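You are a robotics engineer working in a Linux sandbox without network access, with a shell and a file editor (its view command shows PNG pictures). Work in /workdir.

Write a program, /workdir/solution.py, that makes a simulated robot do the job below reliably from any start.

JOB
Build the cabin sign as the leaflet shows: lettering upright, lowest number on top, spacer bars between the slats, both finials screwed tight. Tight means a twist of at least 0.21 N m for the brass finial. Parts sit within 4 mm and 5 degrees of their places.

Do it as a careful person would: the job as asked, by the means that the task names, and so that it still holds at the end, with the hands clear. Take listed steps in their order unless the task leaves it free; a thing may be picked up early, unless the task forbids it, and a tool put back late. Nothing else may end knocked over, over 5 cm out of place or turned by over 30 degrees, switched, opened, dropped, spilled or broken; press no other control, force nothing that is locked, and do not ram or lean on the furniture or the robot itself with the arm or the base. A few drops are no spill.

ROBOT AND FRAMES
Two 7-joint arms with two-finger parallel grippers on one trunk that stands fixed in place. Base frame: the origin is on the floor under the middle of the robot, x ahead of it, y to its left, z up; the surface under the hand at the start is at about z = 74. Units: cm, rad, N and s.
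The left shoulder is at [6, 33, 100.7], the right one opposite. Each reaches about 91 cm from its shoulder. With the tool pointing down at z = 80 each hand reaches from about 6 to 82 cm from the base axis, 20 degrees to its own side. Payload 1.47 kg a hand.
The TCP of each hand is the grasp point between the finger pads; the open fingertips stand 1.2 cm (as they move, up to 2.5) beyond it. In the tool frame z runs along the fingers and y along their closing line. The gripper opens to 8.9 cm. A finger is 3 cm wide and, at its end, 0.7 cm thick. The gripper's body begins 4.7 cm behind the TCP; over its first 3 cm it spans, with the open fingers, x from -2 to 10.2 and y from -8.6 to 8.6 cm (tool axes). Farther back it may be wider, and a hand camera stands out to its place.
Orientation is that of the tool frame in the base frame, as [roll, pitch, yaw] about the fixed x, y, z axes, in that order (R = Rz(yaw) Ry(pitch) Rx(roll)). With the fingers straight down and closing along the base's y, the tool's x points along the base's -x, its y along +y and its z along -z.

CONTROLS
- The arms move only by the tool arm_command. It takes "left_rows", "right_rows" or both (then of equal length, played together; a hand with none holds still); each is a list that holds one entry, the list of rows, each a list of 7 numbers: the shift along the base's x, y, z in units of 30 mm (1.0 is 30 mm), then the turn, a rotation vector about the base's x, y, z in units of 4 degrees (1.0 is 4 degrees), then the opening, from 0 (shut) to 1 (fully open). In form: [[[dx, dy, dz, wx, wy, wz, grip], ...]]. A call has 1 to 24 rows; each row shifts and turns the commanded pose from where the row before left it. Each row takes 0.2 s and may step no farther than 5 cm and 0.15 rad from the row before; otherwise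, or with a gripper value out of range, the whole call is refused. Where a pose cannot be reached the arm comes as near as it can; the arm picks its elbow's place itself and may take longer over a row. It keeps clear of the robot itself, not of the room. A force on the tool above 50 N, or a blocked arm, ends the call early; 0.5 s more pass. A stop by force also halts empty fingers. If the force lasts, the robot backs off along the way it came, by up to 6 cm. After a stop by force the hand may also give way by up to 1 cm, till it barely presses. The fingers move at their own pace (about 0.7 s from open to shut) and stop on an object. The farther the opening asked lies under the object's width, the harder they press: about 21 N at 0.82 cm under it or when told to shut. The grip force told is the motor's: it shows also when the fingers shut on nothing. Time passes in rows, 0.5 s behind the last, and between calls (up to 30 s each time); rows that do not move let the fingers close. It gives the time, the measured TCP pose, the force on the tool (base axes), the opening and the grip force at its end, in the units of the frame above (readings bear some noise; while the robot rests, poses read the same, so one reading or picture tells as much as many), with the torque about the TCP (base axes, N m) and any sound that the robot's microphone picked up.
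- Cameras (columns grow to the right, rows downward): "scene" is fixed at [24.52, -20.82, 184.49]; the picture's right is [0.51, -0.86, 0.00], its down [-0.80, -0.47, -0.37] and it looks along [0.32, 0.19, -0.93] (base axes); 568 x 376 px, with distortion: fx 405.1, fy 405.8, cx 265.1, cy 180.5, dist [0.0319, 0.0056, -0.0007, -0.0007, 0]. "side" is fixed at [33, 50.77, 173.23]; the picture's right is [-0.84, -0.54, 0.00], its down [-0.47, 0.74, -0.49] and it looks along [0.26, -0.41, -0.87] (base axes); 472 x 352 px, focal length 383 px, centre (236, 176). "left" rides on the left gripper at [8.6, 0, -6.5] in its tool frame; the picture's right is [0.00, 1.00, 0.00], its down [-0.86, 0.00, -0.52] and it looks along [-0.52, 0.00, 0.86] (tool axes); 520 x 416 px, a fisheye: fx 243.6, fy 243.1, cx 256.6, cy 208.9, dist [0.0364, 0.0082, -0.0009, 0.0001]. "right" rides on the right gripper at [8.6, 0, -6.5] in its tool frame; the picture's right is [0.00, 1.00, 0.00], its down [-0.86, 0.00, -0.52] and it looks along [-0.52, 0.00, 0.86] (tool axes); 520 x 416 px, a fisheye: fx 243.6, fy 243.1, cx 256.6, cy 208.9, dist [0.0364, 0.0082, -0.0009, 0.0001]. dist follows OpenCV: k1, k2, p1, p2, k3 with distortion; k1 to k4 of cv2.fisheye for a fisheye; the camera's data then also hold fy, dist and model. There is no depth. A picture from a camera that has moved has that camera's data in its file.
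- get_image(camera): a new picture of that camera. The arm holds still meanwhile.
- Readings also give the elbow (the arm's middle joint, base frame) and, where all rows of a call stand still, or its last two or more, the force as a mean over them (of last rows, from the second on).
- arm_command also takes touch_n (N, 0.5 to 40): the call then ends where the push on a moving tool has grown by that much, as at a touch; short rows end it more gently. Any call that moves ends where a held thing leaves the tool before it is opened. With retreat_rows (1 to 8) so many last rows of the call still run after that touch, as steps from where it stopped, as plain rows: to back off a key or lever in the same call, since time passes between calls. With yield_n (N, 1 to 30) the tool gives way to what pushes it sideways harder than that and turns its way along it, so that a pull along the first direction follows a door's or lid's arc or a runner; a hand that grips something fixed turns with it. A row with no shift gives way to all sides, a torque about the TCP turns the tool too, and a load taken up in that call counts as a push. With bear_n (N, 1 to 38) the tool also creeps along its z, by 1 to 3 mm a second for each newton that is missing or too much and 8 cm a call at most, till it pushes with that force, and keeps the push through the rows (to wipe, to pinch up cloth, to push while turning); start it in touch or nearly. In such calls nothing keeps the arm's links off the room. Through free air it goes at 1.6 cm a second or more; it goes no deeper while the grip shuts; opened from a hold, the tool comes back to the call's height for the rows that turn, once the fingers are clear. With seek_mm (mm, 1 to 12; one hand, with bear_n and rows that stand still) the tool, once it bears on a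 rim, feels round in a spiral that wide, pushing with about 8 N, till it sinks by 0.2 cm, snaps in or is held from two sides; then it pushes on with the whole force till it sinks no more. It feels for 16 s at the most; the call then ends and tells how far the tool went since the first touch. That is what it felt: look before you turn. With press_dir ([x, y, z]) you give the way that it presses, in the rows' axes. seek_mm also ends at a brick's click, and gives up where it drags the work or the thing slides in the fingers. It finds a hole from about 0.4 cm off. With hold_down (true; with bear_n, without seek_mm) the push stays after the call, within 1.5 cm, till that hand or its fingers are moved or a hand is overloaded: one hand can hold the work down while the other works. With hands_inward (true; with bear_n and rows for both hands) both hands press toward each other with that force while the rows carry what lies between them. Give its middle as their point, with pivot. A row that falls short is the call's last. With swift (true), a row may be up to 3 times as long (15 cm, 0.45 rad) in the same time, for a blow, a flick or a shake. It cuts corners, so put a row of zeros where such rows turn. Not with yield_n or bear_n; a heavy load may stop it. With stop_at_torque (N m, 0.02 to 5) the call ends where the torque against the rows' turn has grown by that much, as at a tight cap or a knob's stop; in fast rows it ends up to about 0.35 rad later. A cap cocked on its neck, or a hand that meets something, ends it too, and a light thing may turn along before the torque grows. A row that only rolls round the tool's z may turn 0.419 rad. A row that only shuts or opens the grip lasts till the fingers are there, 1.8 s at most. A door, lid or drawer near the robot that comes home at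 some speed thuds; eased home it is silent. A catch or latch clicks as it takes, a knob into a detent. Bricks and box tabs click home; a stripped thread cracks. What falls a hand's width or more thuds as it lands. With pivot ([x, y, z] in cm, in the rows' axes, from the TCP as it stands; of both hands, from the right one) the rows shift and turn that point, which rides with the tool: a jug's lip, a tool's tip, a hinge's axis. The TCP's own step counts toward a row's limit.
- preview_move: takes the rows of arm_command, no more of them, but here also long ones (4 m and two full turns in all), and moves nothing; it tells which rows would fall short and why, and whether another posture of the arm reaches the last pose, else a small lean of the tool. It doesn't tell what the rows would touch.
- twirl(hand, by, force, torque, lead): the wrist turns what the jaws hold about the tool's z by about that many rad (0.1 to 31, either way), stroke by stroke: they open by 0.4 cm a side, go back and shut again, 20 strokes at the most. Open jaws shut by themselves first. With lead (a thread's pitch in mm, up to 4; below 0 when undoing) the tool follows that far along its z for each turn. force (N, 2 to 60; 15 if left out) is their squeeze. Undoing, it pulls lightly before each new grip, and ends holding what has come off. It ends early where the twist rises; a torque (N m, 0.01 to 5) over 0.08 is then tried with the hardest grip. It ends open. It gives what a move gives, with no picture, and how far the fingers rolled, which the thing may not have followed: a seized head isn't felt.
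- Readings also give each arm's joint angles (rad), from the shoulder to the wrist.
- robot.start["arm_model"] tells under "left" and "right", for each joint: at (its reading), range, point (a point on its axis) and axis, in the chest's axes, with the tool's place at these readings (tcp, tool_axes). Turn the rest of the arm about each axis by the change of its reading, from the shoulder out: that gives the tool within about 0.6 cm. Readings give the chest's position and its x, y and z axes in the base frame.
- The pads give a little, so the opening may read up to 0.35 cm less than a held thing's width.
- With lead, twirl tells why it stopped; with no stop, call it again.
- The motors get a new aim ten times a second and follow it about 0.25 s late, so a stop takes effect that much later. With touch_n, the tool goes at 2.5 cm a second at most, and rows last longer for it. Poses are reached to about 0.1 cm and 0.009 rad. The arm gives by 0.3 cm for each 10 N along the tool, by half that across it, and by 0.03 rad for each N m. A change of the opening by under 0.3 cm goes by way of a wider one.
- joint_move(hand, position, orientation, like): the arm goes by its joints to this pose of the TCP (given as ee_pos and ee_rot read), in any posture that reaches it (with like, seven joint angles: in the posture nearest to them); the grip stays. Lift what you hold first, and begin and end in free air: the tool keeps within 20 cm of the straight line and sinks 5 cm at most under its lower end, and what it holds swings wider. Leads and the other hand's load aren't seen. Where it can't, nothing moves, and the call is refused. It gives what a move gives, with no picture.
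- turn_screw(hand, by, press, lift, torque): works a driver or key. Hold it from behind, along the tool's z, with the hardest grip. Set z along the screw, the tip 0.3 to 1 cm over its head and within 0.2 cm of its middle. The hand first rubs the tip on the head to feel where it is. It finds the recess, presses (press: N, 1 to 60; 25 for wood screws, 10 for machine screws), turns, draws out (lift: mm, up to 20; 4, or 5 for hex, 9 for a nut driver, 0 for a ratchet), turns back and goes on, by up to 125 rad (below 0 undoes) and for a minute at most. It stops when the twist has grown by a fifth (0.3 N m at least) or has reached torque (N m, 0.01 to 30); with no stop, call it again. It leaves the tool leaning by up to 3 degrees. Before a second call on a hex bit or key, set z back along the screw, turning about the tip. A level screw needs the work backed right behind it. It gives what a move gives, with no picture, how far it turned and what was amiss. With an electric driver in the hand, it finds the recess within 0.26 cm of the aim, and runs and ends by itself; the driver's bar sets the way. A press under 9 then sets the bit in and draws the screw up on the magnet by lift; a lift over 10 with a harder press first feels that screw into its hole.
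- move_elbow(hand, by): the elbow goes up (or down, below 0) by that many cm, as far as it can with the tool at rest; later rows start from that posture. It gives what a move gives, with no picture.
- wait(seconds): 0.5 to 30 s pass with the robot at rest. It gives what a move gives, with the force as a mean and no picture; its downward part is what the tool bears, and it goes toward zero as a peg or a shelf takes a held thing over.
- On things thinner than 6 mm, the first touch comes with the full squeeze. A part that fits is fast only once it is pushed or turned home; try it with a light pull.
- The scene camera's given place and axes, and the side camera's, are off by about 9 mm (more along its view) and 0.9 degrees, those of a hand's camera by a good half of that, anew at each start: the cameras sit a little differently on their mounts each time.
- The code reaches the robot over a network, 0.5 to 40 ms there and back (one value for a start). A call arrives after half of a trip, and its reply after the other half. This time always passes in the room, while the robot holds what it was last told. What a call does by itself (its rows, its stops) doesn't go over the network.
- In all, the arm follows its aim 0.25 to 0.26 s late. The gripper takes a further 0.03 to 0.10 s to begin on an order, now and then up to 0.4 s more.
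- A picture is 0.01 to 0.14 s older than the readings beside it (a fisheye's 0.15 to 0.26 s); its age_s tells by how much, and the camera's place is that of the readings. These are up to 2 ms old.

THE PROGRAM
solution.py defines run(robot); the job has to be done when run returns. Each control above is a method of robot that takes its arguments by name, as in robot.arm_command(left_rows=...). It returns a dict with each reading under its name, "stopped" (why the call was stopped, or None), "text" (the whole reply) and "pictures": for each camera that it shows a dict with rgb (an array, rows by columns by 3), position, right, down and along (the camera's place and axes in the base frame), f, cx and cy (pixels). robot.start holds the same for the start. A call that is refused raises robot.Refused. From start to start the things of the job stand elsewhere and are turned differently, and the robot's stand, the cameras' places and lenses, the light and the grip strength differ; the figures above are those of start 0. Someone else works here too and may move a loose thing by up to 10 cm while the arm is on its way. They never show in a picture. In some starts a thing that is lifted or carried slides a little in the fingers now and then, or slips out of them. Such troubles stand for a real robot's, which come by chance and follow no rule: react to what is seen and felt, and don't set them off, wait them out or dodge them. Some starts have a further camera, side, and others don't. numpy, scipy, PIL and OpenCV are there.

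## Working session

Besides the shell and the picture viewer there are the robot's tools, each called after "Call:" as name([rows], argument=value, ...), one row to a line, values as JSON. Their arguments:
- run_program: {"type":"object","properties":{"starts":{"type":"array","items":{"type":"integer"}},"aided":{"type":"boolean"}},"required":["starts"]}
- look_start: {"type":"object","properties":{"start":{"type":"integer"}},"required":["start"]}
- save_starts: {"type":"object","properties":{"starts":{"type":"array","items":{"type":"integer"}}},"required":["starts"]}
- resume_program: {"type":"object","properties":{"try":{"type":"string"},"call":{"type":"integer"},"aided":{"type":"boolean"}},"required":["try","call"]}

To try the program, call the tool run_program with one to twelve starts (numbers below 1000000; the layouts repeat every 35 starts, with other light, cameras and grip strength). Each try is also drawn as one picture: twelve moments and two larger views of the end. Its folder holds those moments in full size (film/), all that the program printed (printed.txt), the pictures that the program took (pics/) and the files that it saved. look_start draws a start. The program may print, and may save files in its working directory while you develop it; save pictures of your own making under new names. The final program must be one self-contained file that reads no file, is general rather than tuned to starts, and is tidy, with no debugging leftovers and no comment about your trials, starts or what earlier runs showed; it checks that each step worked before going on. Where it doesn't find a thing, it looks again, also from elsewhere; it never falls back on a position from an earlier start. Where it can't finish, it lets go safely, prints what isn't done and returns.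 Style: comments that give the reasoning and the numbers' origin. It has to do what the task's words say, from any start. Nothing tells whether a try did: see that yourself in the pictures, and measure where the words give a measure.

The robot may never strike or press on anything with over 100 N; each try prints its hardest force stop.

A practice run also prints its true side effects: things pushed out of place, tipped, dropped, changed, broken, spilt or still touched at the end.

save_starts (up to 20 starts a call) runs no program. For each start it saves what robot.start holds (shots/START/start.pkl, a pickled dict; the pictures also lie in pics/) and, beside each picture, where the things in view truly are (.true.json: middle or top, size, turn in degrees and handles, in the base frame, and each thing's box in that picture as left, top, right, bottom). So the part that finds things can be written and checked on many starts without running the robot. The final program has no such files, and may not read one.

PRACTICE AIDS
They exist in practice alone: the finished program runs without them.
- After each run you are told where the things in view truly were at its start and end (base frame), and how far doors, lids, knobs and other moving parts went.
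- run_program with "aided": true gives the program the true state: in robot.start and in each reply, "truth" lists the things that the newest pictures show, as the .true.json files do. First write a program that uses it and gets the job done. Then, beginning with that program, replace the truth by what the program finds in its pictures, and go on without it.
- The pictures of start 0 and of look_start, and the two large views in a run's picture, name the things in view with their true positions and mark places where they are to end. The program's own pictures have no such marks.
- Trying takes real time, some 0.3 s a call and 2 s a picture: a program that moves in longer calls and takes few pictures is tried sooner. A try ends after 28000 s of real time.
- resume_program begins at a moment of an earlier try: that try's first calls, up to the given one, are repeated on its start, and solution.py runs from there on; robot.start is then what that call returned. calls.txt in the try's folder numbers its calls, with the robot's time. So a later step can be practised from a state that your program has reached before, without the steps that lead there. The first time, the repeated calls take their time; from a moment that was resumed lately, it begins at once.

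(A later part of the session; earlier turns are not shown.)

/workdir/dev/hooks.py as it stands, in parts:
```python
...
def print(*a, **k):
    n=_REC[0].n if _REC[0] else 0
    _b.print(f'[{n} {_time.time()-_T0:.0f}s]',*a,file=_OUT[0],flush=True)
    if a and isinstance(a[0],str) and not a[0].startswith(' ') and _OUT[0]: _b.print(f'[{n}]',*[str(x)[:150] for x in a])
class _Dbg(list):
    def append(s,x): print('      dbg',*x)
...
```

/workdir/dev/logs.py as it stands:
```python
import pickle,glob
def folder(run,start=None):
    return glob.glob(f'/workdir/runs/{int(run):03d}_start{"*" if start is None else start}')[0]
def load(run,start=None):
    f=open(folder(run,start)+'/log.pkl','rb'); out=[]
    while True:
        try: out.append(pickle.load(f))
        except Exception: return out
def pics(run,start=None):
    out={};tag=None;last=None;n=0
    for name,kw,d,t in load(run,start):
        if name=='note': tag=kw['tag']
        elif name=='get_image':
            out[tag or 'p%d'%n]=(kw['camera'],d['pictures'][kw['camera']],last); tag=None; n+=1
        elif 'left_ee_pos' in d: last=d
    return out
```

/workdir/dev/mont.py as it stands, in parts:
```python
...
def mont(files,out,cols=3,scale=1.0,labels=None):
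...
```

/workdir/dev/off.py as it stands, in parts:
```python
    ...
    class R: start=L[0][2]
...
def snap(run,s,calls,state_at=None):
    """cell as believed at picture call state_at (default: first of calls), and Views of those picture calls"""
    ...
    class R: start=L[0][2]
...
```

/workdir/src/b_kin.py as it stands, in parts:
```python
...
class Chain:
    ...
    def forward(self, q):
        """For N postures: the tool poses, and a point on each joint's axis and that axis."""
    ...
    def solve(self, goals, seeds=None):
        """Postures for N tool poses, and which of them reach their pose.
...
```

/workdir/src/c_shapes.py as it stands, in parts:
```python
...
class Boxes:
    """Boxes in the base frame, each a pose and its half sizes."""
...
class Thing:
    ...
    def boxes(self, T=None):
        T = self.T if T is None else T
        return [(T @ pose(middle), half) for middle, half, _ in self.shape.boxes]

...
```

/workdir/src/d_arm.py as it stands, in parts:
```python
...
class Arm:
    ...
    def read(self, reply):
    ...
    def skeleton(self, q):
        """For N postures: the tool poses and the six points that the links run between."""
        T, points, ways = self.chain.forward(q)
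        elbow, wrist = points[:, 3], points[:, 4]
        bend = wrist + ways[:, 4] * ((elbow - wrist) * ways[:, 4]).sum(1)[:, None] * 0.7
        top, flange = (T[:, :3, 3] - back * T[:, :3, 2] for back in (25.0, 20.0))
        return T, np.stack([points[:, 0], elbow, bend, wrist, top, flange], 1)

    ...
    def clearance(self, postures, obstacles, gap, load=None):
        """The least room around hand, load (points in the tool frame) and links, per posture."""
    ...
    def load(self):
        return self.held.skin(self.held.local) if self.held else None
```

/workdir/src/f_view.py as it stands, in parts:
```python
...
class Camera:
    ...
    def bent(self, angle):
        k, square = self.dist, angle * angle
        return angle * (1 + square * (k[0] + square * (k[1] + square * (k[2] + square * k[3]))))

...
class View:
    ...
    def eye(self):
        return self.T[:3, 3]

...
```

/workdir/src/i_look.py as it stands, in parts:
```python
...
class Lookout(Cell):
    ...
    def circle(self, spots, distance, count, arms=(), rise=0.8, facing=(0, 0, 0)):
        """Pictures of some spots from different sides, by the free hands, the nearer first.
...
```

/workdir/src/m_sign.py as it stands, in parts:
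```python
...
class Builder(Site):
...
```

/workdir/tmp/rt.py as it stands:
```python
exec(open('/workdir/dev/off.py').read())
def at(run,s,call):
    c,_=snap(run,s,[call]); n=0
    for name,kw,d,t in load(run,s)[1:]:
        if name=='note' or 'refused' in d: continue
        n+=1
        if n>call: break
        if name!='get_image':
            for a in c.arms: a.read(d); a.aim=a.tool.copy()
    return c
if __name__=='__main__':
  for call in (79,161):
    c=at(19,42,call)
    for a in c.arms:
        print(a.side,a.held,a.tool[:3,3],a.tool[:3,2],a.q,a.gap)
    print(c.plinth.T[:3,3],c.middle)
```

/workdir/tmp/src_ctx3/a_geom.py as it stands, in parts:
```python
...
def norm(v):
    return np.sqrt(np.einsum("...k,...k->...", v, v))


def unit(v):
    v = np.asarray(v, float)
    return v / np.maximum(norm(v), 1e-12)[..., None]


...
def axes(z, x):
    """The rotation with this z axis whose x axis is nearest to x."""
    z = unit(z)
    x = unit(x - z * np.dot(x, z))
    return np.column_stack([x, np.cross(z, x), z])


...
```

View /workdir/runs/026_start68/film.png

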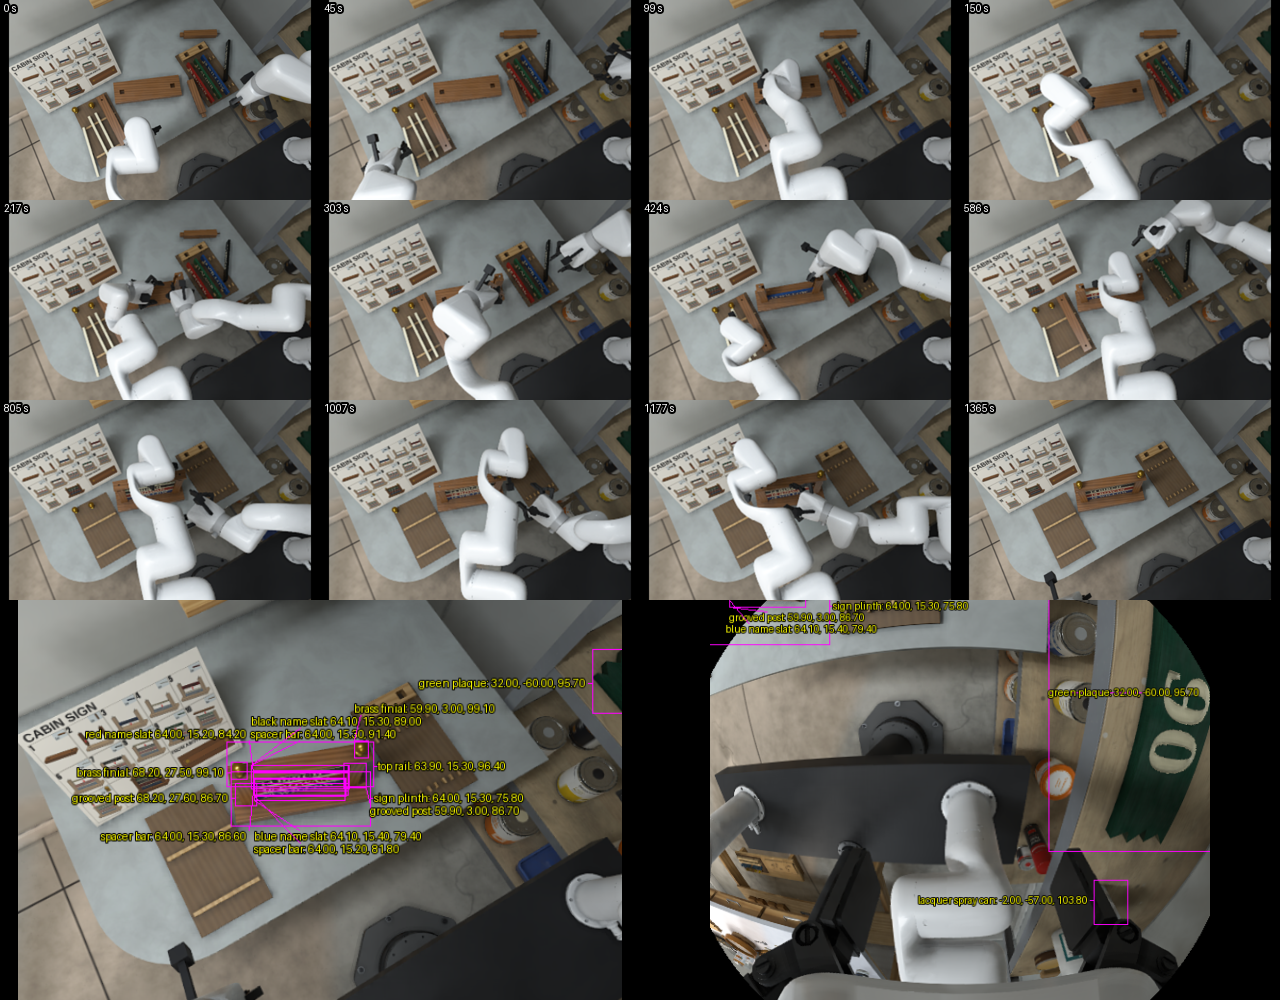

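```bash
cd /workdir && cat dev/off.py dev/see.py | head -90; ls runs/026_start68/pics | head -40; ls shots | tr '\n' ' '; sed -n 1,60p src/f_view.py
```

```text
# offline helpers: rebuild Views from a log
import sys,glob,time,pickle; sys.path.insert(0,'/workdir/dev')
for f in sorted(glob.glob('/workdir/src/*.py')): exec(compile(open(f).read(),f,'exec'))
from logs import *; from mont import *
from PIL import Image
np.set_printoptions(precision=2,suppress=True,linewidth=200)
DEBUG=[]
import os
if os.path.exists('/workdir/tmp/a.png'): os.remove('/workdir/tmp/a.png')
KIND={'sign plinth':'plinth','top rail':'rail','spacer bar':'spacer','brass finial':'finial','slat board':'slat board','spacer board':'spacer board','grooved post':'post'}
def kind_of(t): return KIND.get(t['name'],t['name'].split()[0] if 'name slat' in t['name'] else None)
def replay(run,s=None,only=None):
    L=load(run,s)
    class R: start=L[0][2]
    cell=Cell(R); views=[]; truth={}; n=0
    for name,kw,d,t in L:
        if name=='note' or 'refused' in d: continue
        for th in d.get('truth',[]): truth[(th['name'],tuple(th['centre']))]=th
        if name=='get_image':
            if kw['camera'] in('left','right'):
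                if only is None or n in only: views.append(View(getattr(cell,kw['camera']),d['pictures'][kw['camera']]))
                n+=1
        else:
            for a in cell.arms: a.read(d)
    return cell,views,[t for t in truth.values() if kind_of(t)]
def centre(th):
    return carry(th.T,[0,0,{'finial':2.1-BALL_HEIGHT,'slat board':1.1,'spacer board':.4}.get(th.kind,0)])
def overlay(v,things,sc=2,classes=False):
    im=v.image.clip(0,255).astype(np.uint8)
    if classes:
        cols=dict(table=(120,120,120),wood=(255,120,0),board=(110,50,20),pine=(255,220,120),cream=(255,255,255),brass=(255,255,0),red=(255,0,0),green=(0,255,0),blue=(60,60,255),black=(160,0,160))
        im=sum(v.chance[k][...,None]*np.array(c) for k,c in cols.items()).astype(np.uint8)
    m=cv2.resize(v.free,v.camera.size)<60; im[m]=im[m]*.7+np.array([0,40,60])
    im=cv2.resize(im,None,fx=sc,fy=sc,interpolation=cv2.INTER_CUBIC)
    for t in things:
        tr=Trace(v,t,[o for o in things if o is not t])
        for u,r in zip(tr.uv,tr.rim): cv2.circle(im,tuple(np.round(((u+.5)*sc-.5)*16).astype(int).tolist()),12,(0,255,0) if r else (0,255,255),-1,cv2.LINE_AA,4)
    return Image.fromarray(im)
def snap(run,s,calls,state_at=None):
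    """cell as believed at picture call state_at (default: first of calls), and Views of those picture calls"""
    L=load(run,s)
    class R: start=L[0][2]
    cell=Builder(R); views=[]; n=0; truth={}
    notes={d[0]:d for name,kw,d,t in L if name=='note' and kw['tag']=='look'}
    calls=[max(k for k in notes if k<=c) for c in calls]
    _,things,fixes,bias=notes[max(k for k in notes if k<=state_at) if state_at else min(calls)]
    for a,f,b in zip(cell.arms,fixes,bias): a.camera.fix,a.camera.offset,a.sightings=(f[0],f[1],list(f[2])) if len(f)==3 else (np.array(f),np.eye(4),[]); a.bias=np.array(b)
    for name,kw,d,t in L[1:]:
        if name=='note':
            if kw['tag']=='state': n=d[1]
            continue
        if 'refused' in d: continue
        n+=1
        if n>max(calls): break
        if name=='get_image':
            if n in calls:
                views.append(View(getattr(cell,kw['camera']),d['pictures'][kw['camera']])); views[-1].n=n; views[-1].truth=d.get('truth')
        else:
            for a in cell.arms: a.read(d)
    for kind,T,h,level,sure,built in things:
        t=Thing(kind,np.array(T)); t.level,t.sure,t.built=level,sure,built
        if h: t.holder=getattr(cell,h); t.holder.held=t
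        cell.things.append(t)
    if things: cell.furnish(cell.named('slat board')[0].T,cell.named('spacer board')[0].T); cell.unseen=[]
    return cell,views
# usage: see.py [c] [x2] run:start:call,call[:stateat] ...   -> tmp/a.png
exec(open('/workdir/dev/off.py').read())
ims=[];lab=[]; cls='c' in sys.argv; sc=next((float(a[1:]) for a in sys.argv[1:] if a[0]=='x'),1)
for a in sys.argv[1:]:
    if ':' not in a: continue
    run,s,calls,*at=a.split(':')
    for c in calls.split(','):
        cell,views=snap(run,s,[int(c)],int(at[0]) if at else None)
        for v in views:
            ims.append(overlay(v,[] if 'raw' in sys.argv else cell.things,sc)); lab.append(f'{run}:{s}:{c}')
            if cls: ims.append(overlay(v,[],sc,True)); lab.append('')
mont(ims,'/workdir/tmp/a.png',min(len(ims),max(1,int(3.3/sc)) if not cls else (4 if sc<1 else 2)),1,lab)
000_left.json
000_left.png
000_right.json
000_right.png
000_scene.json
000_scene.png
000_side.json
000_side.png
005_left.json
005_left.png
008_left.json
008_left.png
012_right.json
012_right.png
015_right.json
015_right.png
019_left.json
019_left.png
023_left.json
023_left.png
027_left.json
027_left.png
031_left.json
031_left.png
035_right.json
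035_right.png
038_right.json
038_right.png
042_right.json
042_right.png
047_right.json
047_right.png
052_left.json
052_left.png
057_left.json
057_left.png
061_left.json
061_left.png
075_left.json
075_left.png
0 1 10 11 12 13 14 15 16 17 18 19 2 20 21 22 23 24 25 26 27 28 29 3 30 31 32 33 34 4 5 6 7 8 9 

# --------------------------------------------------------------------------------------
# The hand cameras and their pictures.
# --------------------------------------------------------------------------------------
MOUNT = pose((8.6, 0, -6.5), rot(-31.15 * DEG * Y) @ rot(90 * DEG * Z))  # as documented
# A pixel's warmth (R - B), hue (R - 2G + B) and brightness, on a logarithmic scale and less
# those of the grey table, hardly depend on the light or the camera. Each material is a mixture
# of normal distributions fitted to its pixels: share, means, deviations, correlations.
TONES = np.array([[1, 0, -1], [1, -2, 1], [1 / 3, 1 / 3, 1 / 3]], np.float32)
MATERIALS = [
    ("table", 0.03, (-0.038, -0.007, -0.192), (0.082, 0.016, 0.279), (0.56, -0.89, -0.51)),
    ("table", 0.05, (0.034, 0.003, -0.492), (0.032, 0.016, 0.212), (0.11, -0.54, 0.01)),
    ("table", 0.93, (-0.004, -0.001, -0.005), (0.018, 0.011, 0.089), (0.07, -0.11, -0.04)),
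    ("wood", 0.15, (0.465, 0.027, -0.788), (0.194, 0.034, 0.341), (-0.33, -0.62, -0.06)),
    ("wood", 0.64, (0.660, -0.011, -0.399), (0.098, 0.038, 0.133), (-0.88, -0.56, 0.46)),
    ("wood", 0.22, (0.371, 0.057, -0.155), (0.121, 0.019, 0.193), (-0.42, -0.78, 0.28)),
    ("board", 0.23, (0.273, 0.010, -0.999), (0.146, 0.036, 0.513), (-0.01, -0.82, -0.12)),
    ("board", 0.77, (0.349, 0.005, -0.694), (0.055, 0.023, 0.209), (-0.40, 0.06, -0.11)),
    ("pine", 1.00, (0.511, -0.093, -0.274), (0.090, 0.037, 0.300), (-0.75, -0.23, -0.12)),
    ("cream", 0.15, (0.204, -0.064, -0.304), (0.066, 0.034, 0.187), (-0.60, -0.58, 0.55)),
    ("cream", 0.85, (0.109, -0.036, 0.199), (0.060, 0.029, 0.110), (-0.71, 0.02, -0.15)),
    ("brass", 1.00, (1.142, -0.608, -0.798), (0.230, 0.132, 0.386), (-0.90, -0.82, 0.57)),
    ("red", 0.10, (0.896, 0.527, -1.599), (0.190, 0.192, 0.354), (0.77, 0.21, -0.10)),
    ("red", 0.90, (0.997, 0.759, -0.737), (0.257, 0.235, 0.216), (0.92, -0.82, -0.69)),
    ("green", 0.57, (0.054, -0.500, -0.973), (0.148, 0.212, 0.319), (0.63, -0.19, 0.51)),
    ("green", 0.43, (-0.218, -0.793, -0.792), (0.063, 0.114, 0.105), (0.86, 0.23, 0.44)),
    ("blue", 0.34, (-0.370, 0.112, -0.756), (0.166, 0.057, 0.430), (-0.42, 0.20, -0.32)),
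    ("blue", 0.66, (-0.830, 0.065, -0.706), (0.145, 0.057, 0.236), (0.83, 0.32, 0.56)),
    ("black", 0.32, (0.052, 0.016, -1.463), (0.109, 0.056, 0.217), (-0.51, 0.53, -0.52)),
    ("black", 0.68, (0.035, -0.013, -1.151), (0.043, 0.029, 0.216), (-0.12, -0.06, 0.38)),
]


def blur(image, pixels):
    return cv2.GaussianBlur(image, (0, 0), pixels)


def sample(image, uv):
    """The image's values at an array of pixel positions, 0 outside it."""
    flat = np.asarray(uv, np.float32).reshape(-1, 2)
    rows = np.resize(flat, (len(flat) // 512 + 1, 512, 2))  # remap takes no very long rows
    values = cv2.remap(image, rows, None, cv2.INTER_LINEAR)
    return values.reshape(-1, *image.shape[2:])[:len(flat)].reshape(uv.shape[:-1] + image.shape[2:])


class Camera:
    """A fisheye lens, and how far the camera really sits from its given place."""
    COARSE = 2  # pixels from one ray to the next, for maps that need no detail

    def __init__(self, picture):
        self.size = picture["rgb"].shape[1::-1]
        self.focal = np.array([picture["f"], picture["fy"]])
        self.centre = np.array([picture["cx"], picture["cy"]]) - 0.5  # pixel centres are whole
        self.dist = picture["dist"]
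        self.fix = np.eye(4)  # the error of its mount, in its own frame
        self.offset = np.eye(4)  # the error of its arm's footing, along and about the base's axes
        grid = np.dstack(np.meshgrid(*(np.arange(0.5, n, self.COARSE) for n in self.size)))
        plane, angles = (grid - self.centre) / self.focal, np.linspace(0, 1.5, 300)
        angle = np.interp(norm(plane), self.bent(angles), angles)
```

```bash
cd /workdir && export OMP_NUM_THREADS=1 && python dev/see.py raw x1 26:68:12,15,35,38,42,47 2>&1 | tail -3; python - <<'EOF'
import json,glob
for s in range(35):
    d={}
    for f in glob.glob(f'/workdir/shots/{s}/pics/*.true.json')+glob.glob(f'/workdir/shots/{s}/*.true.json'):
        J=json.load(open(f)); J=J if isinstance(J,list) else J.get('things',J)
        for t in J: d[t['name']]=t.get('centre') or t.get('middle')
    a,b=d.get('slat board'),d.get('spacer board')
    print(s,[round((x+y)/2,1) for x,y in zip(a,b)][:2] if a and b else None, end='; ')
EOF
```

```text
0 [61.3, 3.2]; 1 [50.3, -1.9]; 2 [50.8, 3.8]; 3 [40.0, -6.5]; 4 [40.2, 4.2]; 5 None; 6 [55.8, 7.8]; 7 [61.2, 2.7]; 8 [60.6, -6.6]; 9 [56.0, -2.0]; 10 [55.4, 2.8]; 11 [61.2, 3.3]; 12 [61.2, 7.9]; 13 [55.9, 8.3]; 14 [55.5, 13.1]; 15 [55.8, -2.2]; 16 [55.8, 7.8]; 17 [50.0, 8.2]; 18 [41.0, 3.2]; 19 [55.0, -7.2]; 20 [40.4, -7.0]; 21 [60.8, 8.2]; 22 [59.9, 4.0]; 23 [50.5, 9.0]; 24 [61.3, 3.0]; 25 [50.5, -7.4]; 26 [60.4, 8.0]; 27 [45.2, -2.4]; 28 [40.5, 3.0]; 29 [61.5, 3.2]; 30 [61.1, 8.2]; 31 [50.2, -1.9]; 32 [61.3, 3.3]; 33 None; 34 [55.8, 8.7]; 
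```

View /workdir/tmp/a.png

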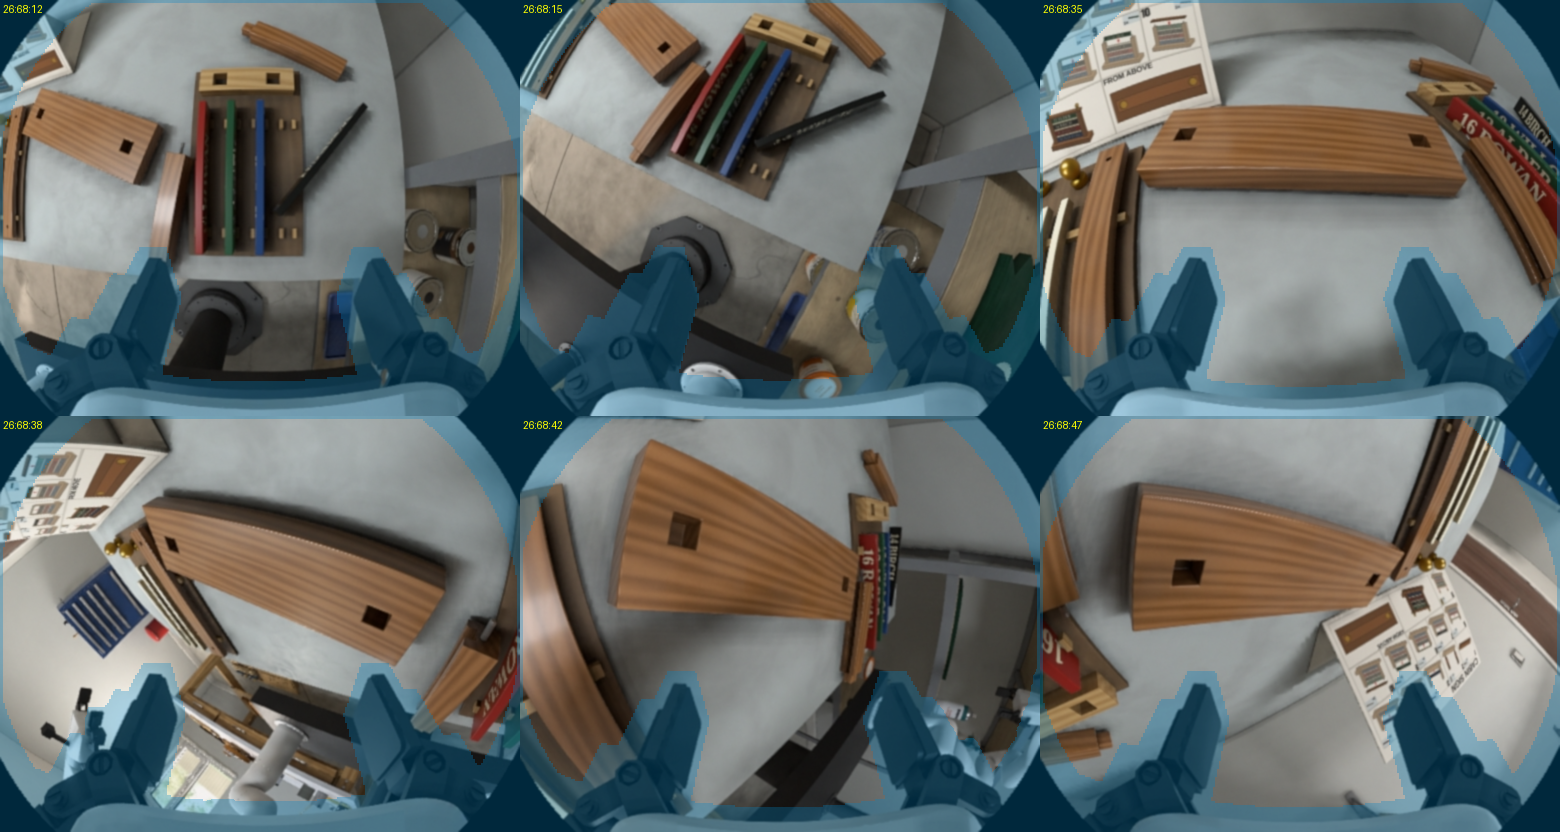

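```bash
cd /workdir && export OMP_NUM_THREADS=1 && cat > tmp/rack.py <<'EOF'
exec(open('/workdir/tmp/rt.py').read().split("if __name__")[0])
c,vs=snap(26,68,[12,15],50)
def ray(v,u):
    p=(np.array(u,float)-v.camera.centre)/v.camera.focal; A=np.linspace(0,1.5,300); a=np.interp(norm(p),v.camera.bent(A),A)
    return v.T[:3,:3]@np.r_[unit(p)*np.sin(a),np.cos(a)]
def tri(us):
    A=sum(np.eye(3)-np.outer(ray(v,u),ray(v,u)) for v,u in zip(vs,us)); b=sum((np.eye(3)-np.outer(ray(v,u),ray(v,u)))@v.eye for v,u in zip(vs,us)); return np.linalg.solve(A,b)
print(c.middle,tri([(503,178),(469,184)]))
for v,u in zip(vs,[(503,178),(469,184)]):
    r=ray(v,u); print(v.eye+r*(95-v.eye[2])/r[2])
# arm model over the scene / side pictures of the start
L=load(26,68); st=L[0][2]; ims=[]
c=at(26,68,50)
for a in c.arms: a.read(st); print(a.side,a.q,a.chain.axes[[1,3,5]], a.chain.points)
for cam in ('scene','side'):
    p=st['pictures'][cam]; im=cv2.resize(p['rgb'],None,fx=1.6,fy=1.6).copy(); R=np.array([p['right'],p['down'],p['along']])
    for a in c.arms:
        T,b=a.skeleton(a.q); b=b[0]
        for k in range(5):
            for s in np.linspace(.2,1,5):
                P=R@(b[k]+s*(b[k+1]-b[k])-p['position']); u=(P[:2]/P[2]*p['f']+[p['cx'],p['cy']])*1.6
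                cv2.circle(im,tuple(u.astype(int).tolist()),int(a.LINK_RADII[k]/P[2]*p['f']*1.6),(255,0,0),1)
    ims.append(Image.fromarray(im))
mont(ims,'/workdir/tmp/a.png',2,1,['scene','side'])
EOF
python tmp/rack.py
```

```text
[60.79 12.78  0.  ] [ 55.91 -49.18  94.38]
[ 55.77 -48.23  95.  ]
[ 55.57 -48.62  95.  ]
left [ 1.15 -0.57 -0.91  2.26 -0.46  1.28 -2.68] [[ 0.91  0.41  0.  ]
 [ 0.29  0.86 -0.42]
 [ 0.45  0.89  0.  ]] [[  6.02  33.01 100.69]
 [  6.02  33.01 100.69]
 [ -0.44  47.4  125.39]
 [  4.46  46.62 127.12]
 [ 37.14  34.16 124.02]
 [ 37.14  34.16 124.02]
 [ 43.95  30.77 114.33]]
right [ 0.79 -0.28 -0.14  2.01 -0.04  1.41 -2.47] [[-0.71  0.7   0.  ]
 [-0.61  0.79  0.04]
 [-0.62  0.78 -0.  ]] [[  6.02 -32.99 100.69]
 [  6.02 -32.99 100.69]
 [  0.34 -38.77 128.85]
 [  4.35 -35.71 130.29]
 [ 32.04 -14.21 132.33]
 [ 32.04 -14.21 132.33]
 [ 38.    -9.49 122.63]]
```

View /workdir/tmp/a.png

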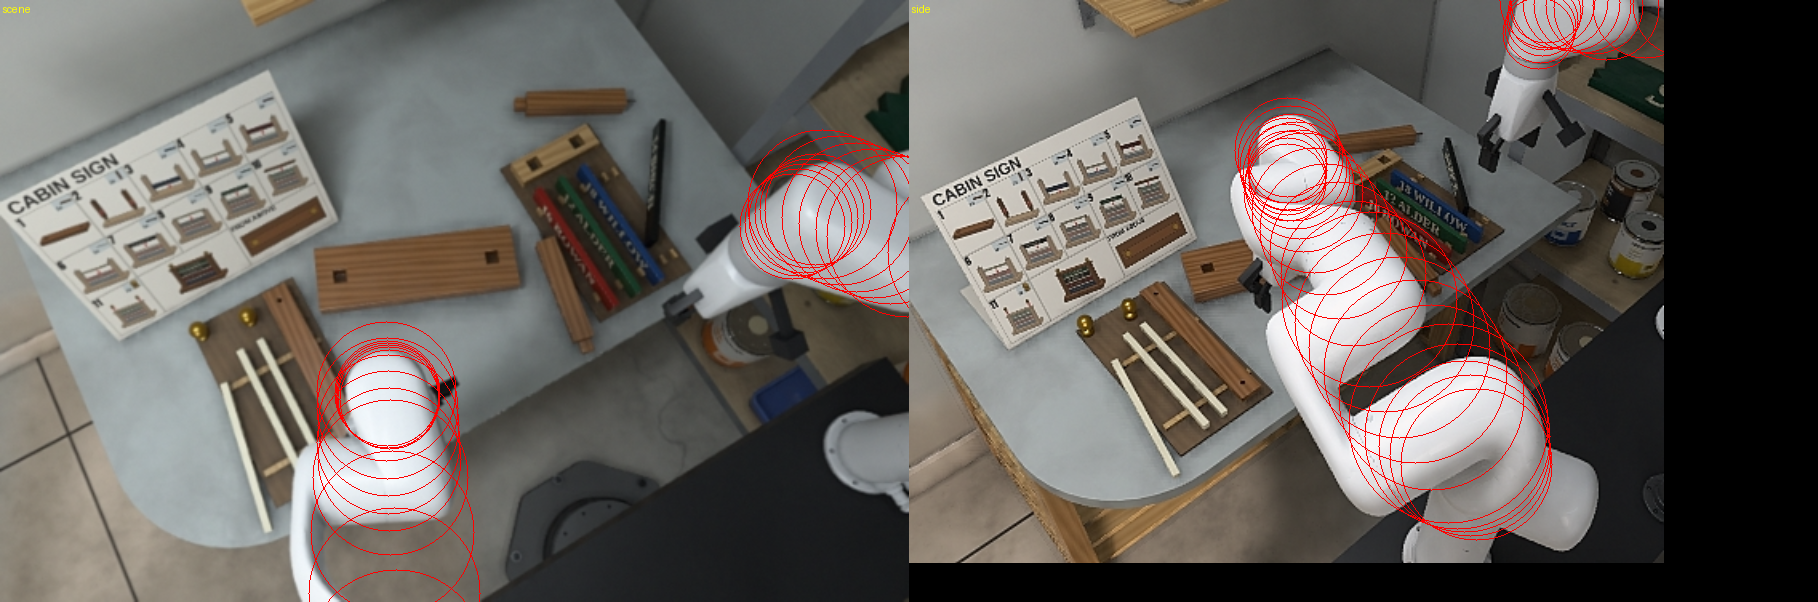

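```bash
cd /workdir && export OMP_NUM_THREADS=1 && grep -n "skeleton\|LINK_RADII" src/*.py; cat > tmp/jm.py <<'EOF'
import sys,glob; sys.path.insert(0,'/workdir/dev')
from logs import *; import numpy as np
np.set_printoptions(precision=2,suppress=True,linewidth=200)
tot=0; Q=[]
for run in map(int,sys.argv[1:]):
  for f in sorted(glob.glob(f'/workdir/runs/{run:03d}_start*')):
    s=f.split('start')[-1]; n=0
    for name,kw,d,t in load(run,s)[1:]:
        if name=='note': continue
        n+='refused' not in d
        if name=='joint_move':
            tot+=1; like=np.array(kw['like'])
            if 'refused' in d: print(run,s,n,kw['hand'][0],like,'REFUSED',d['refused'][:70]); continue
            q=np.array(d[kw['hand']+'_joint angles'])
            if np.abs(q-like).max()>0.25 or d['stopped']: print(run,s,n,kw['hand'][0],like,q,np.array(kw['position']),(d['stopped'] or '')[20:50])
            else: Q.append(np.r_[like,np.abs(q-like).max()])
Q=np.array(Q); np.save('/workdir/tmp/Q.npy',Q); print(tot,np.percentile(Q[:,7],[50,90,99]),np.percentile(Q[:,5],[0,1,5,10,50]),np.percentile(Q[:,3],[50,90,99,100]))
EOF
python tmp/jm.py 26 | cut -c1-190 | tail -60
```

```text
src/d_arm.py:60:    LINK_RADII = np.array([8.5, 8.0, 7.0, 6.5, 5.0])
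src/d_arm.py:109:    def skeleton(self, q):
src/d_arm.py:119:        T, bones = self.skeleton(self.q if q is None else q)
src/d_arm.py:123:        for a, b, r in zip(bones[0], bones[0, 1:], 0.9 * self.LINK_RADII):
src/d_arm.py:134:        needs = np.r_[needs, np.tile(self.LINK_RADII, 5)]
src/d_arm.py:136:        for T, bones in zip(*self.skeleton(postures)):
26 118 142 l [ 0.28  0.25  0.    1.39 -0.    1.49  0.79] REFUSED it found no way there; nothing moved
26 118 425 r [ 0.26  0.51  0.    2.34  0.04 -1.08 -2.28] REFUSED it found no way there; nothing moved
26 52 276 l [-0.25 -0.03  0.    2.43  0.    0.74 -0.35] [ 0.2  -0.03 -0.46  2.43 -0.02  0.73 -0.34] [45.53 43.24 85.28] 
26 52 417 l [ 0.48  0.05  0.    1.81 -0.    1.29  0.75] [ 0.21  0.05  0.28  1.81 -0.02  1.28  0.76] [ 49.73  10.03 102.84] 
26 54 531 r [ 0.51 -1.59  0.    2.99 -0.3   0.83 -1.87] [-0.7  -1.18  0.21  2.64 -2.18 -1.07 -0.1 ] [ 31.5  -22.91 110.03] 
26 62 167 r [-1.36 -0.78  0.    3.04  0.69  1.84 -2.57] REFUSED it found no way there; nothing moved
26 62 168 r [-1.36 -0.78  0.    3.04  0.69  1.84 -2.57] REFUSED it found no way there; nothing moved
26 62 168 r [-0.73 -0.76 -0.    2.86  0.38  1.8  -2.25] REFUSED it found no way there; nothing moved
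26 62 168 r [-0.41 -0.75 -0.    2.77  0.22  1.78 -2.09] REFUSED it found no way there; nothing moved
26 62 169 r [-0.41 -0.75 -0.    2.77  0.22  1.78 -2.09] REFUSED it found no way there; nothing moved
26 62 524 l [ 0.4  -0.02 -0.    1.88  0.    1.28 -0.46] [ 0.11 -0.02  0.28  1.88  0.    1.28 -0.46] [ 49.78  14.89 102.79] 
26 62 525 l [ 0.96 -0.    0.    1.87  0.    1.28 -0.77] [ 0.4  -0.01  0.56  1.87  0.01  1.28 -0.78] [ 33.36  -6.2  102.78] 
26 68 173 r [ 0.17 -0.04  0.    2.23  0.65  0.85 -1.99] REFUSED it found no way there; nothing moved
26 68 262 r [ 0.1  -0.88  0.    2.22  0.    1.8   0.1 ] [ 0.39 -0.51  0.02  1.9  -0.6   1.53  0.62] [ 26.03 -30.99 113.92] : the arm was blocked; the com
26 68 318 r [ 0.7  -0.24  0.    2.31  0.05  0.17 -1.4 ] [ 0.34 -0.55 -0.    2.15  0.1   0.98 -1.  ] [ 49.1    2.98 111.58] : the arm was blocked; the com
26 68 547 r [ 0.1  -0.88  0.    2.22  0.    1.8   0.1 ] [ 0.23 -0.63  0.07  2.02 -0.37  1.59  0.41] [ 26.04 -31.   113.93] : the arm was blocked; the com
26 75 133 r [ 0.7   0.14  0.    2.45  0.48 -0.53 -0.28] REFUSED it found no way there; nothing moved
26 75 134 r [ 0.7   0.14  0.    2.45  0.48 -0.53 -0.28] REFUSED it found no way there; nothing moved
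26 75 190 l [ 0.13  0.87  0.    1.23  1.31  0.87 -1.85] REFUSED it found no way there; nothing moved
26 77 131 r [ 0.02  0.8   0.05  1.04  0.72  1.35 -0.24] REFUSED it found no way there; nothing moved
26 77 145 r [ 0.22  0.24 -0.01  1.24 -0.42  1.49 -0.22] REFUSED it found no way there; nothing moved
26 79 75 l [ 0.37  0.32  0.    1.33  0.    1.49 -1.22] REFUSED it found no way there; nothing moved
26 80 66 r [0.61 0.7  0.   1.39 0.74 0.53 1.01] REFUSED it found no way there; nothing moved
26 80 66 r [ 0.41  0.85  0.01  1.15  0.23  0.83 -0.43] REFUSED it found no way there; nothing moved
26 80 483 r [ 1.03  0.31  0.    2.69  0.34 -1.28 -0.05] [ 1.37  0.21 -0.78  2.36  0.39 -0.34  0.16] [39.49  5.83 97.84] : the force on the tool passed
26 80 501 r [ 0.88 -0.66  0.    2.88  0.37 -0.53 -0.29] [ 1.73 -0.74 -0.49  2.76  0.97 -0.84 -1.06] [ 38.65  -4.19 115.82] 
26 86 22 l [ 0.4   0.04  0.    1.85 -0.54  1.41  1.93] [ 0.14  0.04  0.27  1.84 -0.55  1.42  1.93] [ 52.81  26.   104.05] 
26 86 130 l [ 1.25 -0.    0.    2.13 -0.76  1.19 -0.14] [ 0.65  0.    0.59  2.12 -0.76  1.2  -0.15] [33.23 -4.77 97.62] 
1745 [0.02 0.06 0.17] [-1.28 -0.64  0.32  0.5   1.27] [1.89 2.55 2.95 3.06]
```

```bash
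cd /workdir && export OMP_NUM_THREADS=1 && python tmp/jm.py 19 20 21 22 23 26 | grep -v REFUSED | grep -v "^26" | cut -c1-150 | awk '{print}' | tail -22; cat > tmp/jm2.py <<'EOF'
exec(open('/workdir/tmp/rt.py').read().split("if __name__")[0])
c=at(26,80,482); a=c.right
Q=np.load('/workdir/tmp/Q.npy')[:,:7]
bad=np.array([[0.51,-1.59,0,2.99,-0.3,0.83,-1.87],[1.03,0.31,0,2.69,0.34,-1.28,-0.05],[0.88,-0.66,0,2.88,0.37,-0.53,-0.29]])
def feat(q):
    q=q.copy(); q1=q[:,0].copy(); q[:,0]=0
    T,p,w=a.chain.forward(q); return np.c_[q1,q[:,1:],(p[:,4]-a.chain.shoulder)[:,[0,2]],T[:,:3,3]-a.chain.shoulder]
print(feat(bad)); F=feat(Q); print(a.chain.low,a.chain.high)
for b in bad:
    d=norm((Q-b)[:,[0,1,3,4,5]]*[.5,1,2,.5,1]); print(); print(F[np.argsort(d)[:4]])
EOF
python tmp/jm2.py
```

```text
19 42 881 r [ 1.23 -0.    0.    2.1  -0.65  1.39  0.06] [ 0.71 -0.    0.51  2.1  -0.64  1.4   0.06] [32.37 -0.41 97.66] 
19 42 953 l [ 0.23 -0.   -0.01  1.65 -0.    1.62 -0.39] [-0.06 -0.01  0.27  1.66 -0.    1.61 -0.39] [ 49.41  23.48 109.64] 
19 51 88 l [ 1.25 -0.01  0.    2.14 -0.76  1.19 -0.14] [ 0.64 -0.01  0.61  2.13 -0.76  1.19 -0.15] [33.23 -4.5  97.61] 
19 51 492 l [ 0.19  0.16 -0.    1.62  0.    1.36  0.44] [ 0.04  0.38  0.01  1.57  0.    1.18 -0.64] [ 57.83  23.36 104.25]  the held thing left the to
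19 51 525 l [ 0.47 -0.23  0.    2.07 -0.    1.3   2.56] [ 0.29  0.04 -0.03  1.75 -0.    1.35  1.18] [ 42.69  14.66 103.98]  the held thing left the to
20 51 19 l [-0.18  0.68  0.    1.4   0.    1.06 -1.49] [-0.04  0.18  0.05  1.91 -0.01  1.05 -1.32] [68.75 44.65 85.59]  the held thing left the tool;
23 40 10 l [ 0.31 -0.51  0.    2.49 -0.26  0.65  0.48] [-0.9  -0.29  0.15  2.08  0.02  1.31  2.12] [ 48.13  21.87 104.63] : the arm was blocked (hand 
23 65 471 l [ 0.32  1.05  0.    0.37 -0.37  2.    0.23] [ 0.37  1.1  -0.33  0.3  -0.1   2.01  0.17] [66.92 22.81 99.38] 
23 83 20 l [ 0.39  0.02  0.    1.87 -0.54  1.41  1.92] [ 0.12  0.02  0.28  1.87 -0.54  1.41  1.93] [ 52.58  26.41 103.97] 
23 83 538 r [ 0.15  0.67  0.    2.31 -0.48 -1.34 -1.86] [ 1.22  1.9  -1.6   2.23  0.17 -1.61 -0.14] [ 61.37 -12.54  93.39] 
3955 [0.02 0.06 0.16] [-1.28 -0.99  0.18  0.45  1.27] [1.9  2.59 2.95 3.06]
[[ 0.51 -1.59  0.    2.99 -0.3   0.83 -1.87  3.04 18.14 27.1  -3.87  9.61]
 [ 1.03  0.31  0.    2.69  0.34 -1.28 -0.05 26.44 -6.51 50.51 -8.61 -2.88]
 [ 0.88 -0.66  0.    2.88  0.37 -0.53 -0.29 18.15 11.83 42.78 -6.88 15.41]]
[-3.05 -2.02 -3.05 -0.05 -3.05 -1.66 -3.05] [3.05 2.06 3.05 3.16 3.05 3.11 3.05]

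[[ 0.83 -1.37  0.    3.01  0.42  1.12 -0.57  6.94 16.52 23.45  7.65 -1.81]
 [-0.02 -1.56  0.    2.91 -0.04  1.34  2.05  2.51 20.5  20.08 -0.94  1.6 ]
 [-0.03 -1.56  0.    2.91 -0.04  1.34  2.04  2.52 20.5  20.09 -0.92  1.6 ]
 [-0.03 -1.56  0.    2.91 -0.04  1.34  2.04  2.53 20.5  20.1  -0.9   1.6 ]]

[[ 1.03  0.31  0.    2.69  0.34 -1.28 -0.05 26.37 -6.54 50.42 -8.62 -2.84]
 [ 0.79  0.16  0.    2.71  0.26 -1.08 -0.79 26.56 -2.86 51.49 -6.49 -1.1 ]
 [ 0.78  0.16  0.    2.71  0.26 -1.08 -0.79 26.51 -2.86 51.46 -6.44 -1.1 ]
 [ 0.82  0.21  0.    2.64  0.3  -1.05 -0.81 28.65 -2.85 53.33 -7.4  -1.1 ]]

[[ 0.81 -0.46  0.    2.91  0.22 -0.47 -0.15 19.44  7.12 44.77 -3.95  4.01]
 [ 0.78 -0.38  0.    2.94  0.15 -0.57 -0.09 19.28  4.87 44.76 -2.87  1.81]
 [ 0.78 -0.38  0.    2.94  0.14 -0.57 -0.08 19.32  4.86 44.82 -2.72  1.81]
 [ 0.78 -0.38  0.    2.94  0.14 -0.57 -0.08 19.37  4.86 44.87 -2.7   1.81]]
```

```bash
cd /workdir && export OMP_NUM_THREADS=1 && cat > tmp/jm3.py <<'EOF'
exec(open('/workdir/tmp/rt.py').read().split("if __name__")[0])
ok=[]
for run,s in [(26,x) for x in (118,54,62,68,75,77,79,80)]+[(23,83)]:
    L=load(run,s)
    class R: start=L[0][2]
    c=Builder(R); n=0
    for name,kw,d,t in L[1:]:
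        if name=='note' or name=='get_image': n+=name=='get_image'; continue
        n+='refused' not in d
        if name=='joint_move':
            a=getattr(c,kw['hand']); like=np.array(kw['like']); P=np.linspace(a.q,like,15)
            pts=a.chain.forward(P)[0][:,:3,3]; st=norm(pts-np.linspace(pts[0],pts[-1],15)).max(); sag=min(pts[0,2],pts[-1,2])-pts[:,2].min()
            cl=a.clearance(P,Boxes(a.other.boxes()),a.gap)
            odd='refused' in d or (np.abs(np.array(d[kw['hand']+'_joint angles'])-like)[[1,3,4,5]].max()>0.3 and 'left the' not in str(d['stopped']) and 'blocked' not in str(d['stopped']))
            if odd: print(run,s,n,kw['hand'][0],'REF' if 'refused' in d else 'OTHER',a.q,like,'%.1f %.1f | %.1f %.1f'%(st,sag,cl.min(),cl[-1]))
            else: ok.append((st,sag,cl.min()))
        if 'refused' not in d:
            for a in c.arms: a.read(d)
ok=np.array(ok); print(len(ok),np.sort(ok[:,2])[:30], np.sort(ok[:,1])[-10:], np.sort(ok[:,0])[-10:])
EOF
python tmp/jm3.py | sed 's/  */ /g'
```

```text
26 118 142 l REF [ 0.21 0.85 0.07 1.47 1.59 1.58 -2.48] [ 0.28 0.25 0. 1.39 -0. 1.49 0.79] 7.4 0.0 | 3.0 15.7
26 118 425 r REF [-0.02 0.07 -0.04 2.36 0.01 0.7 -0.11] [ 0.26 0.51 0. 2.34 0.04 -1.08 -2.28] 7.2 0.2 | 14.8 14.8
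26 54 531 r OTHER [-0.53 -0.62 -0.02 2.09 -0.01 1.67 -0.54] [ 0.51 -1.59 0. 2.99 -0.3 0.83 -1.87] 2.3 0.0 | 4.1 5.2
26 62 167 r REF [ 1.1 -0.69 0.05 2.31 -0.54 1.67 -1.33] [-1.36 -0.78 0. 3.04 0.69 1.84 -2.57] 12.4 0.4 | 25.6 25.6
26 62 168 r REF [-0.09 -0.74 -0.01 2.68 0.07 1.75 -1.93] [-1.36 -0.78 0. 3.04 0.69 1.84 -2.57] 4.0 0.4 | 25.6 25.6
26 62 168 r REF [-0.09 -0.74 -0.01 2.68 0.07 1.75 -1.93] [-0.73 -0.76 -0. 2.86 0.38 1.8 -2.25] 1.1 0.0 | 29.3 29.3
26 62 168 r REF [-0.09 -0.74 -0.01 2.68 0.07 1.75 -1.93] [-0.41 -0.75 -0. 2.77 0.22 1.78 -2.09] 0.3 0.0 | 33.7 33.7
26 62 169 r REF [-0.21 -0.74 -0.04 2.72 0.14 1.76 -1.99] [-0.41 -0.75 -0. 2.77 0.22 1.78 -2.09] 0.1 0.0 | 33.7 33.7
26 68 173 r REF [ 1.15 0.27 -0.02 1.77 -1.28 1.49 0.86] [ 0.17 -0.04 0. 2.23 0.65 0.85 -1.99] 10.1 2.6 | 7.8 32.7
26 75 133 r REF [-0.03 0.41 -0.04 2.04 0.79 0.26 2.08] [ 0.7 0.14 0. 2.45 0.48 -0.53 -0.28] 3.9 0.0 | 20.3 20.3
26 75 134 r REF [ 0.38 0.28 -0.06 2.25 0.62 -0.13 0.93] [ 0.7 0.14 0. 2.45 0.48 -0.53 -0.28] 1.1 0.0 | 20.3 20.3
26 75 190 l REF [-0.25 0.47 0.1 2. 1.9 1.86 2.26] [ 0.13 0.87 0. 1.23 1.31 0.87 -1.85] 3.6 0.0 | 5.3 7.7
26 77 131 r REF [ 0.07 1.19 0.11 0.66 0.46 1.06 -1.7 ] [ 0.02 0.8 0.05 1.04 0.72 1.35 -0.24] 0.5 0.0 | 46.1 46.1
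26 77 145 r REF [-0.01 0.51 -0.01 1.61 1.05 1.42 1.02] [ 0.22 0.24 -0.01 1.24 -0.42 1.49 -0.22] 6.3 0.0 | 44.0 44.0
26 79 75 l REF [-0.11 0.43 0.1 2.11 1.37 1.52 1.84] [ 0.37 0.32 0. 1.33 0. 1.49 -1.22] 6.4 0.0 | 8.7 12.3
26 80 66 r REF [ 0.21 1.01 0.03 0.92 -0.28 1.13 -1.88] [0.61 0.7 0. 1.39 0.74 0.53 1.01] 4.3 0.0 | 38.7 38.7
26 80 66 r REF [ 0.21 1.01 0.03 0.92 -0.28 1.13 -1.88] [ 0.41 0.85 0.01 1.15 0.23 0.83 -0.43] 1.1 0.0 | 42.9 42.9
26 80 483 r OTHER [ 0.29 -0.51 0.02 2.46 0.12 0.49 -0.16] [ 1.03 0.31 0. 2.69 0.34 -1.28 -0.05] 7.5 0.0 | 5.6 11.0
26 80 501 r OTHER [0.2 0.56 0.02 1.16 0.43 1.52 0.15] [ 0.88 -0.66 0. 2.88 0.37 -0.53 -0.29] 8.9 0.0 | 2.6 12.8
23 83 521 r REF [ 0.53 0.2 -0.04 1.69 0.75 0.83 1.37] [0.26 0.17 0. 2.13 1.77 0.21 2.14] 5.2 0.0 | 15.2 37.7
23 83 538 r OTHER [ 0.23 0.3 -0.04 2.32 0.52 -0.55 0.26] [ 0.15 0.67 0. 2.31 -0.48 -1.34 -1.86] 4.0 0.0 | 4.5 4.5
1297 [1.55 1.65 1.66 2.03 2.04 2.05 2.06 2.07 2.09 2.1 2.1 2.1 2.11 2.16 2.17 2.28 2.33 2.36 2.38 2.41 2.47 2.48 2.48 2.51 2.51 2.52 2.55 2.56 2.59 2.61] [2.71 2.78 2.8 2.88 2.88 2.93 2.94 2.96 2.99 3.02] [13.1 13.14 13.19 13.22 13.24 13.25 13.41 13.41 13.71 13.89]
```

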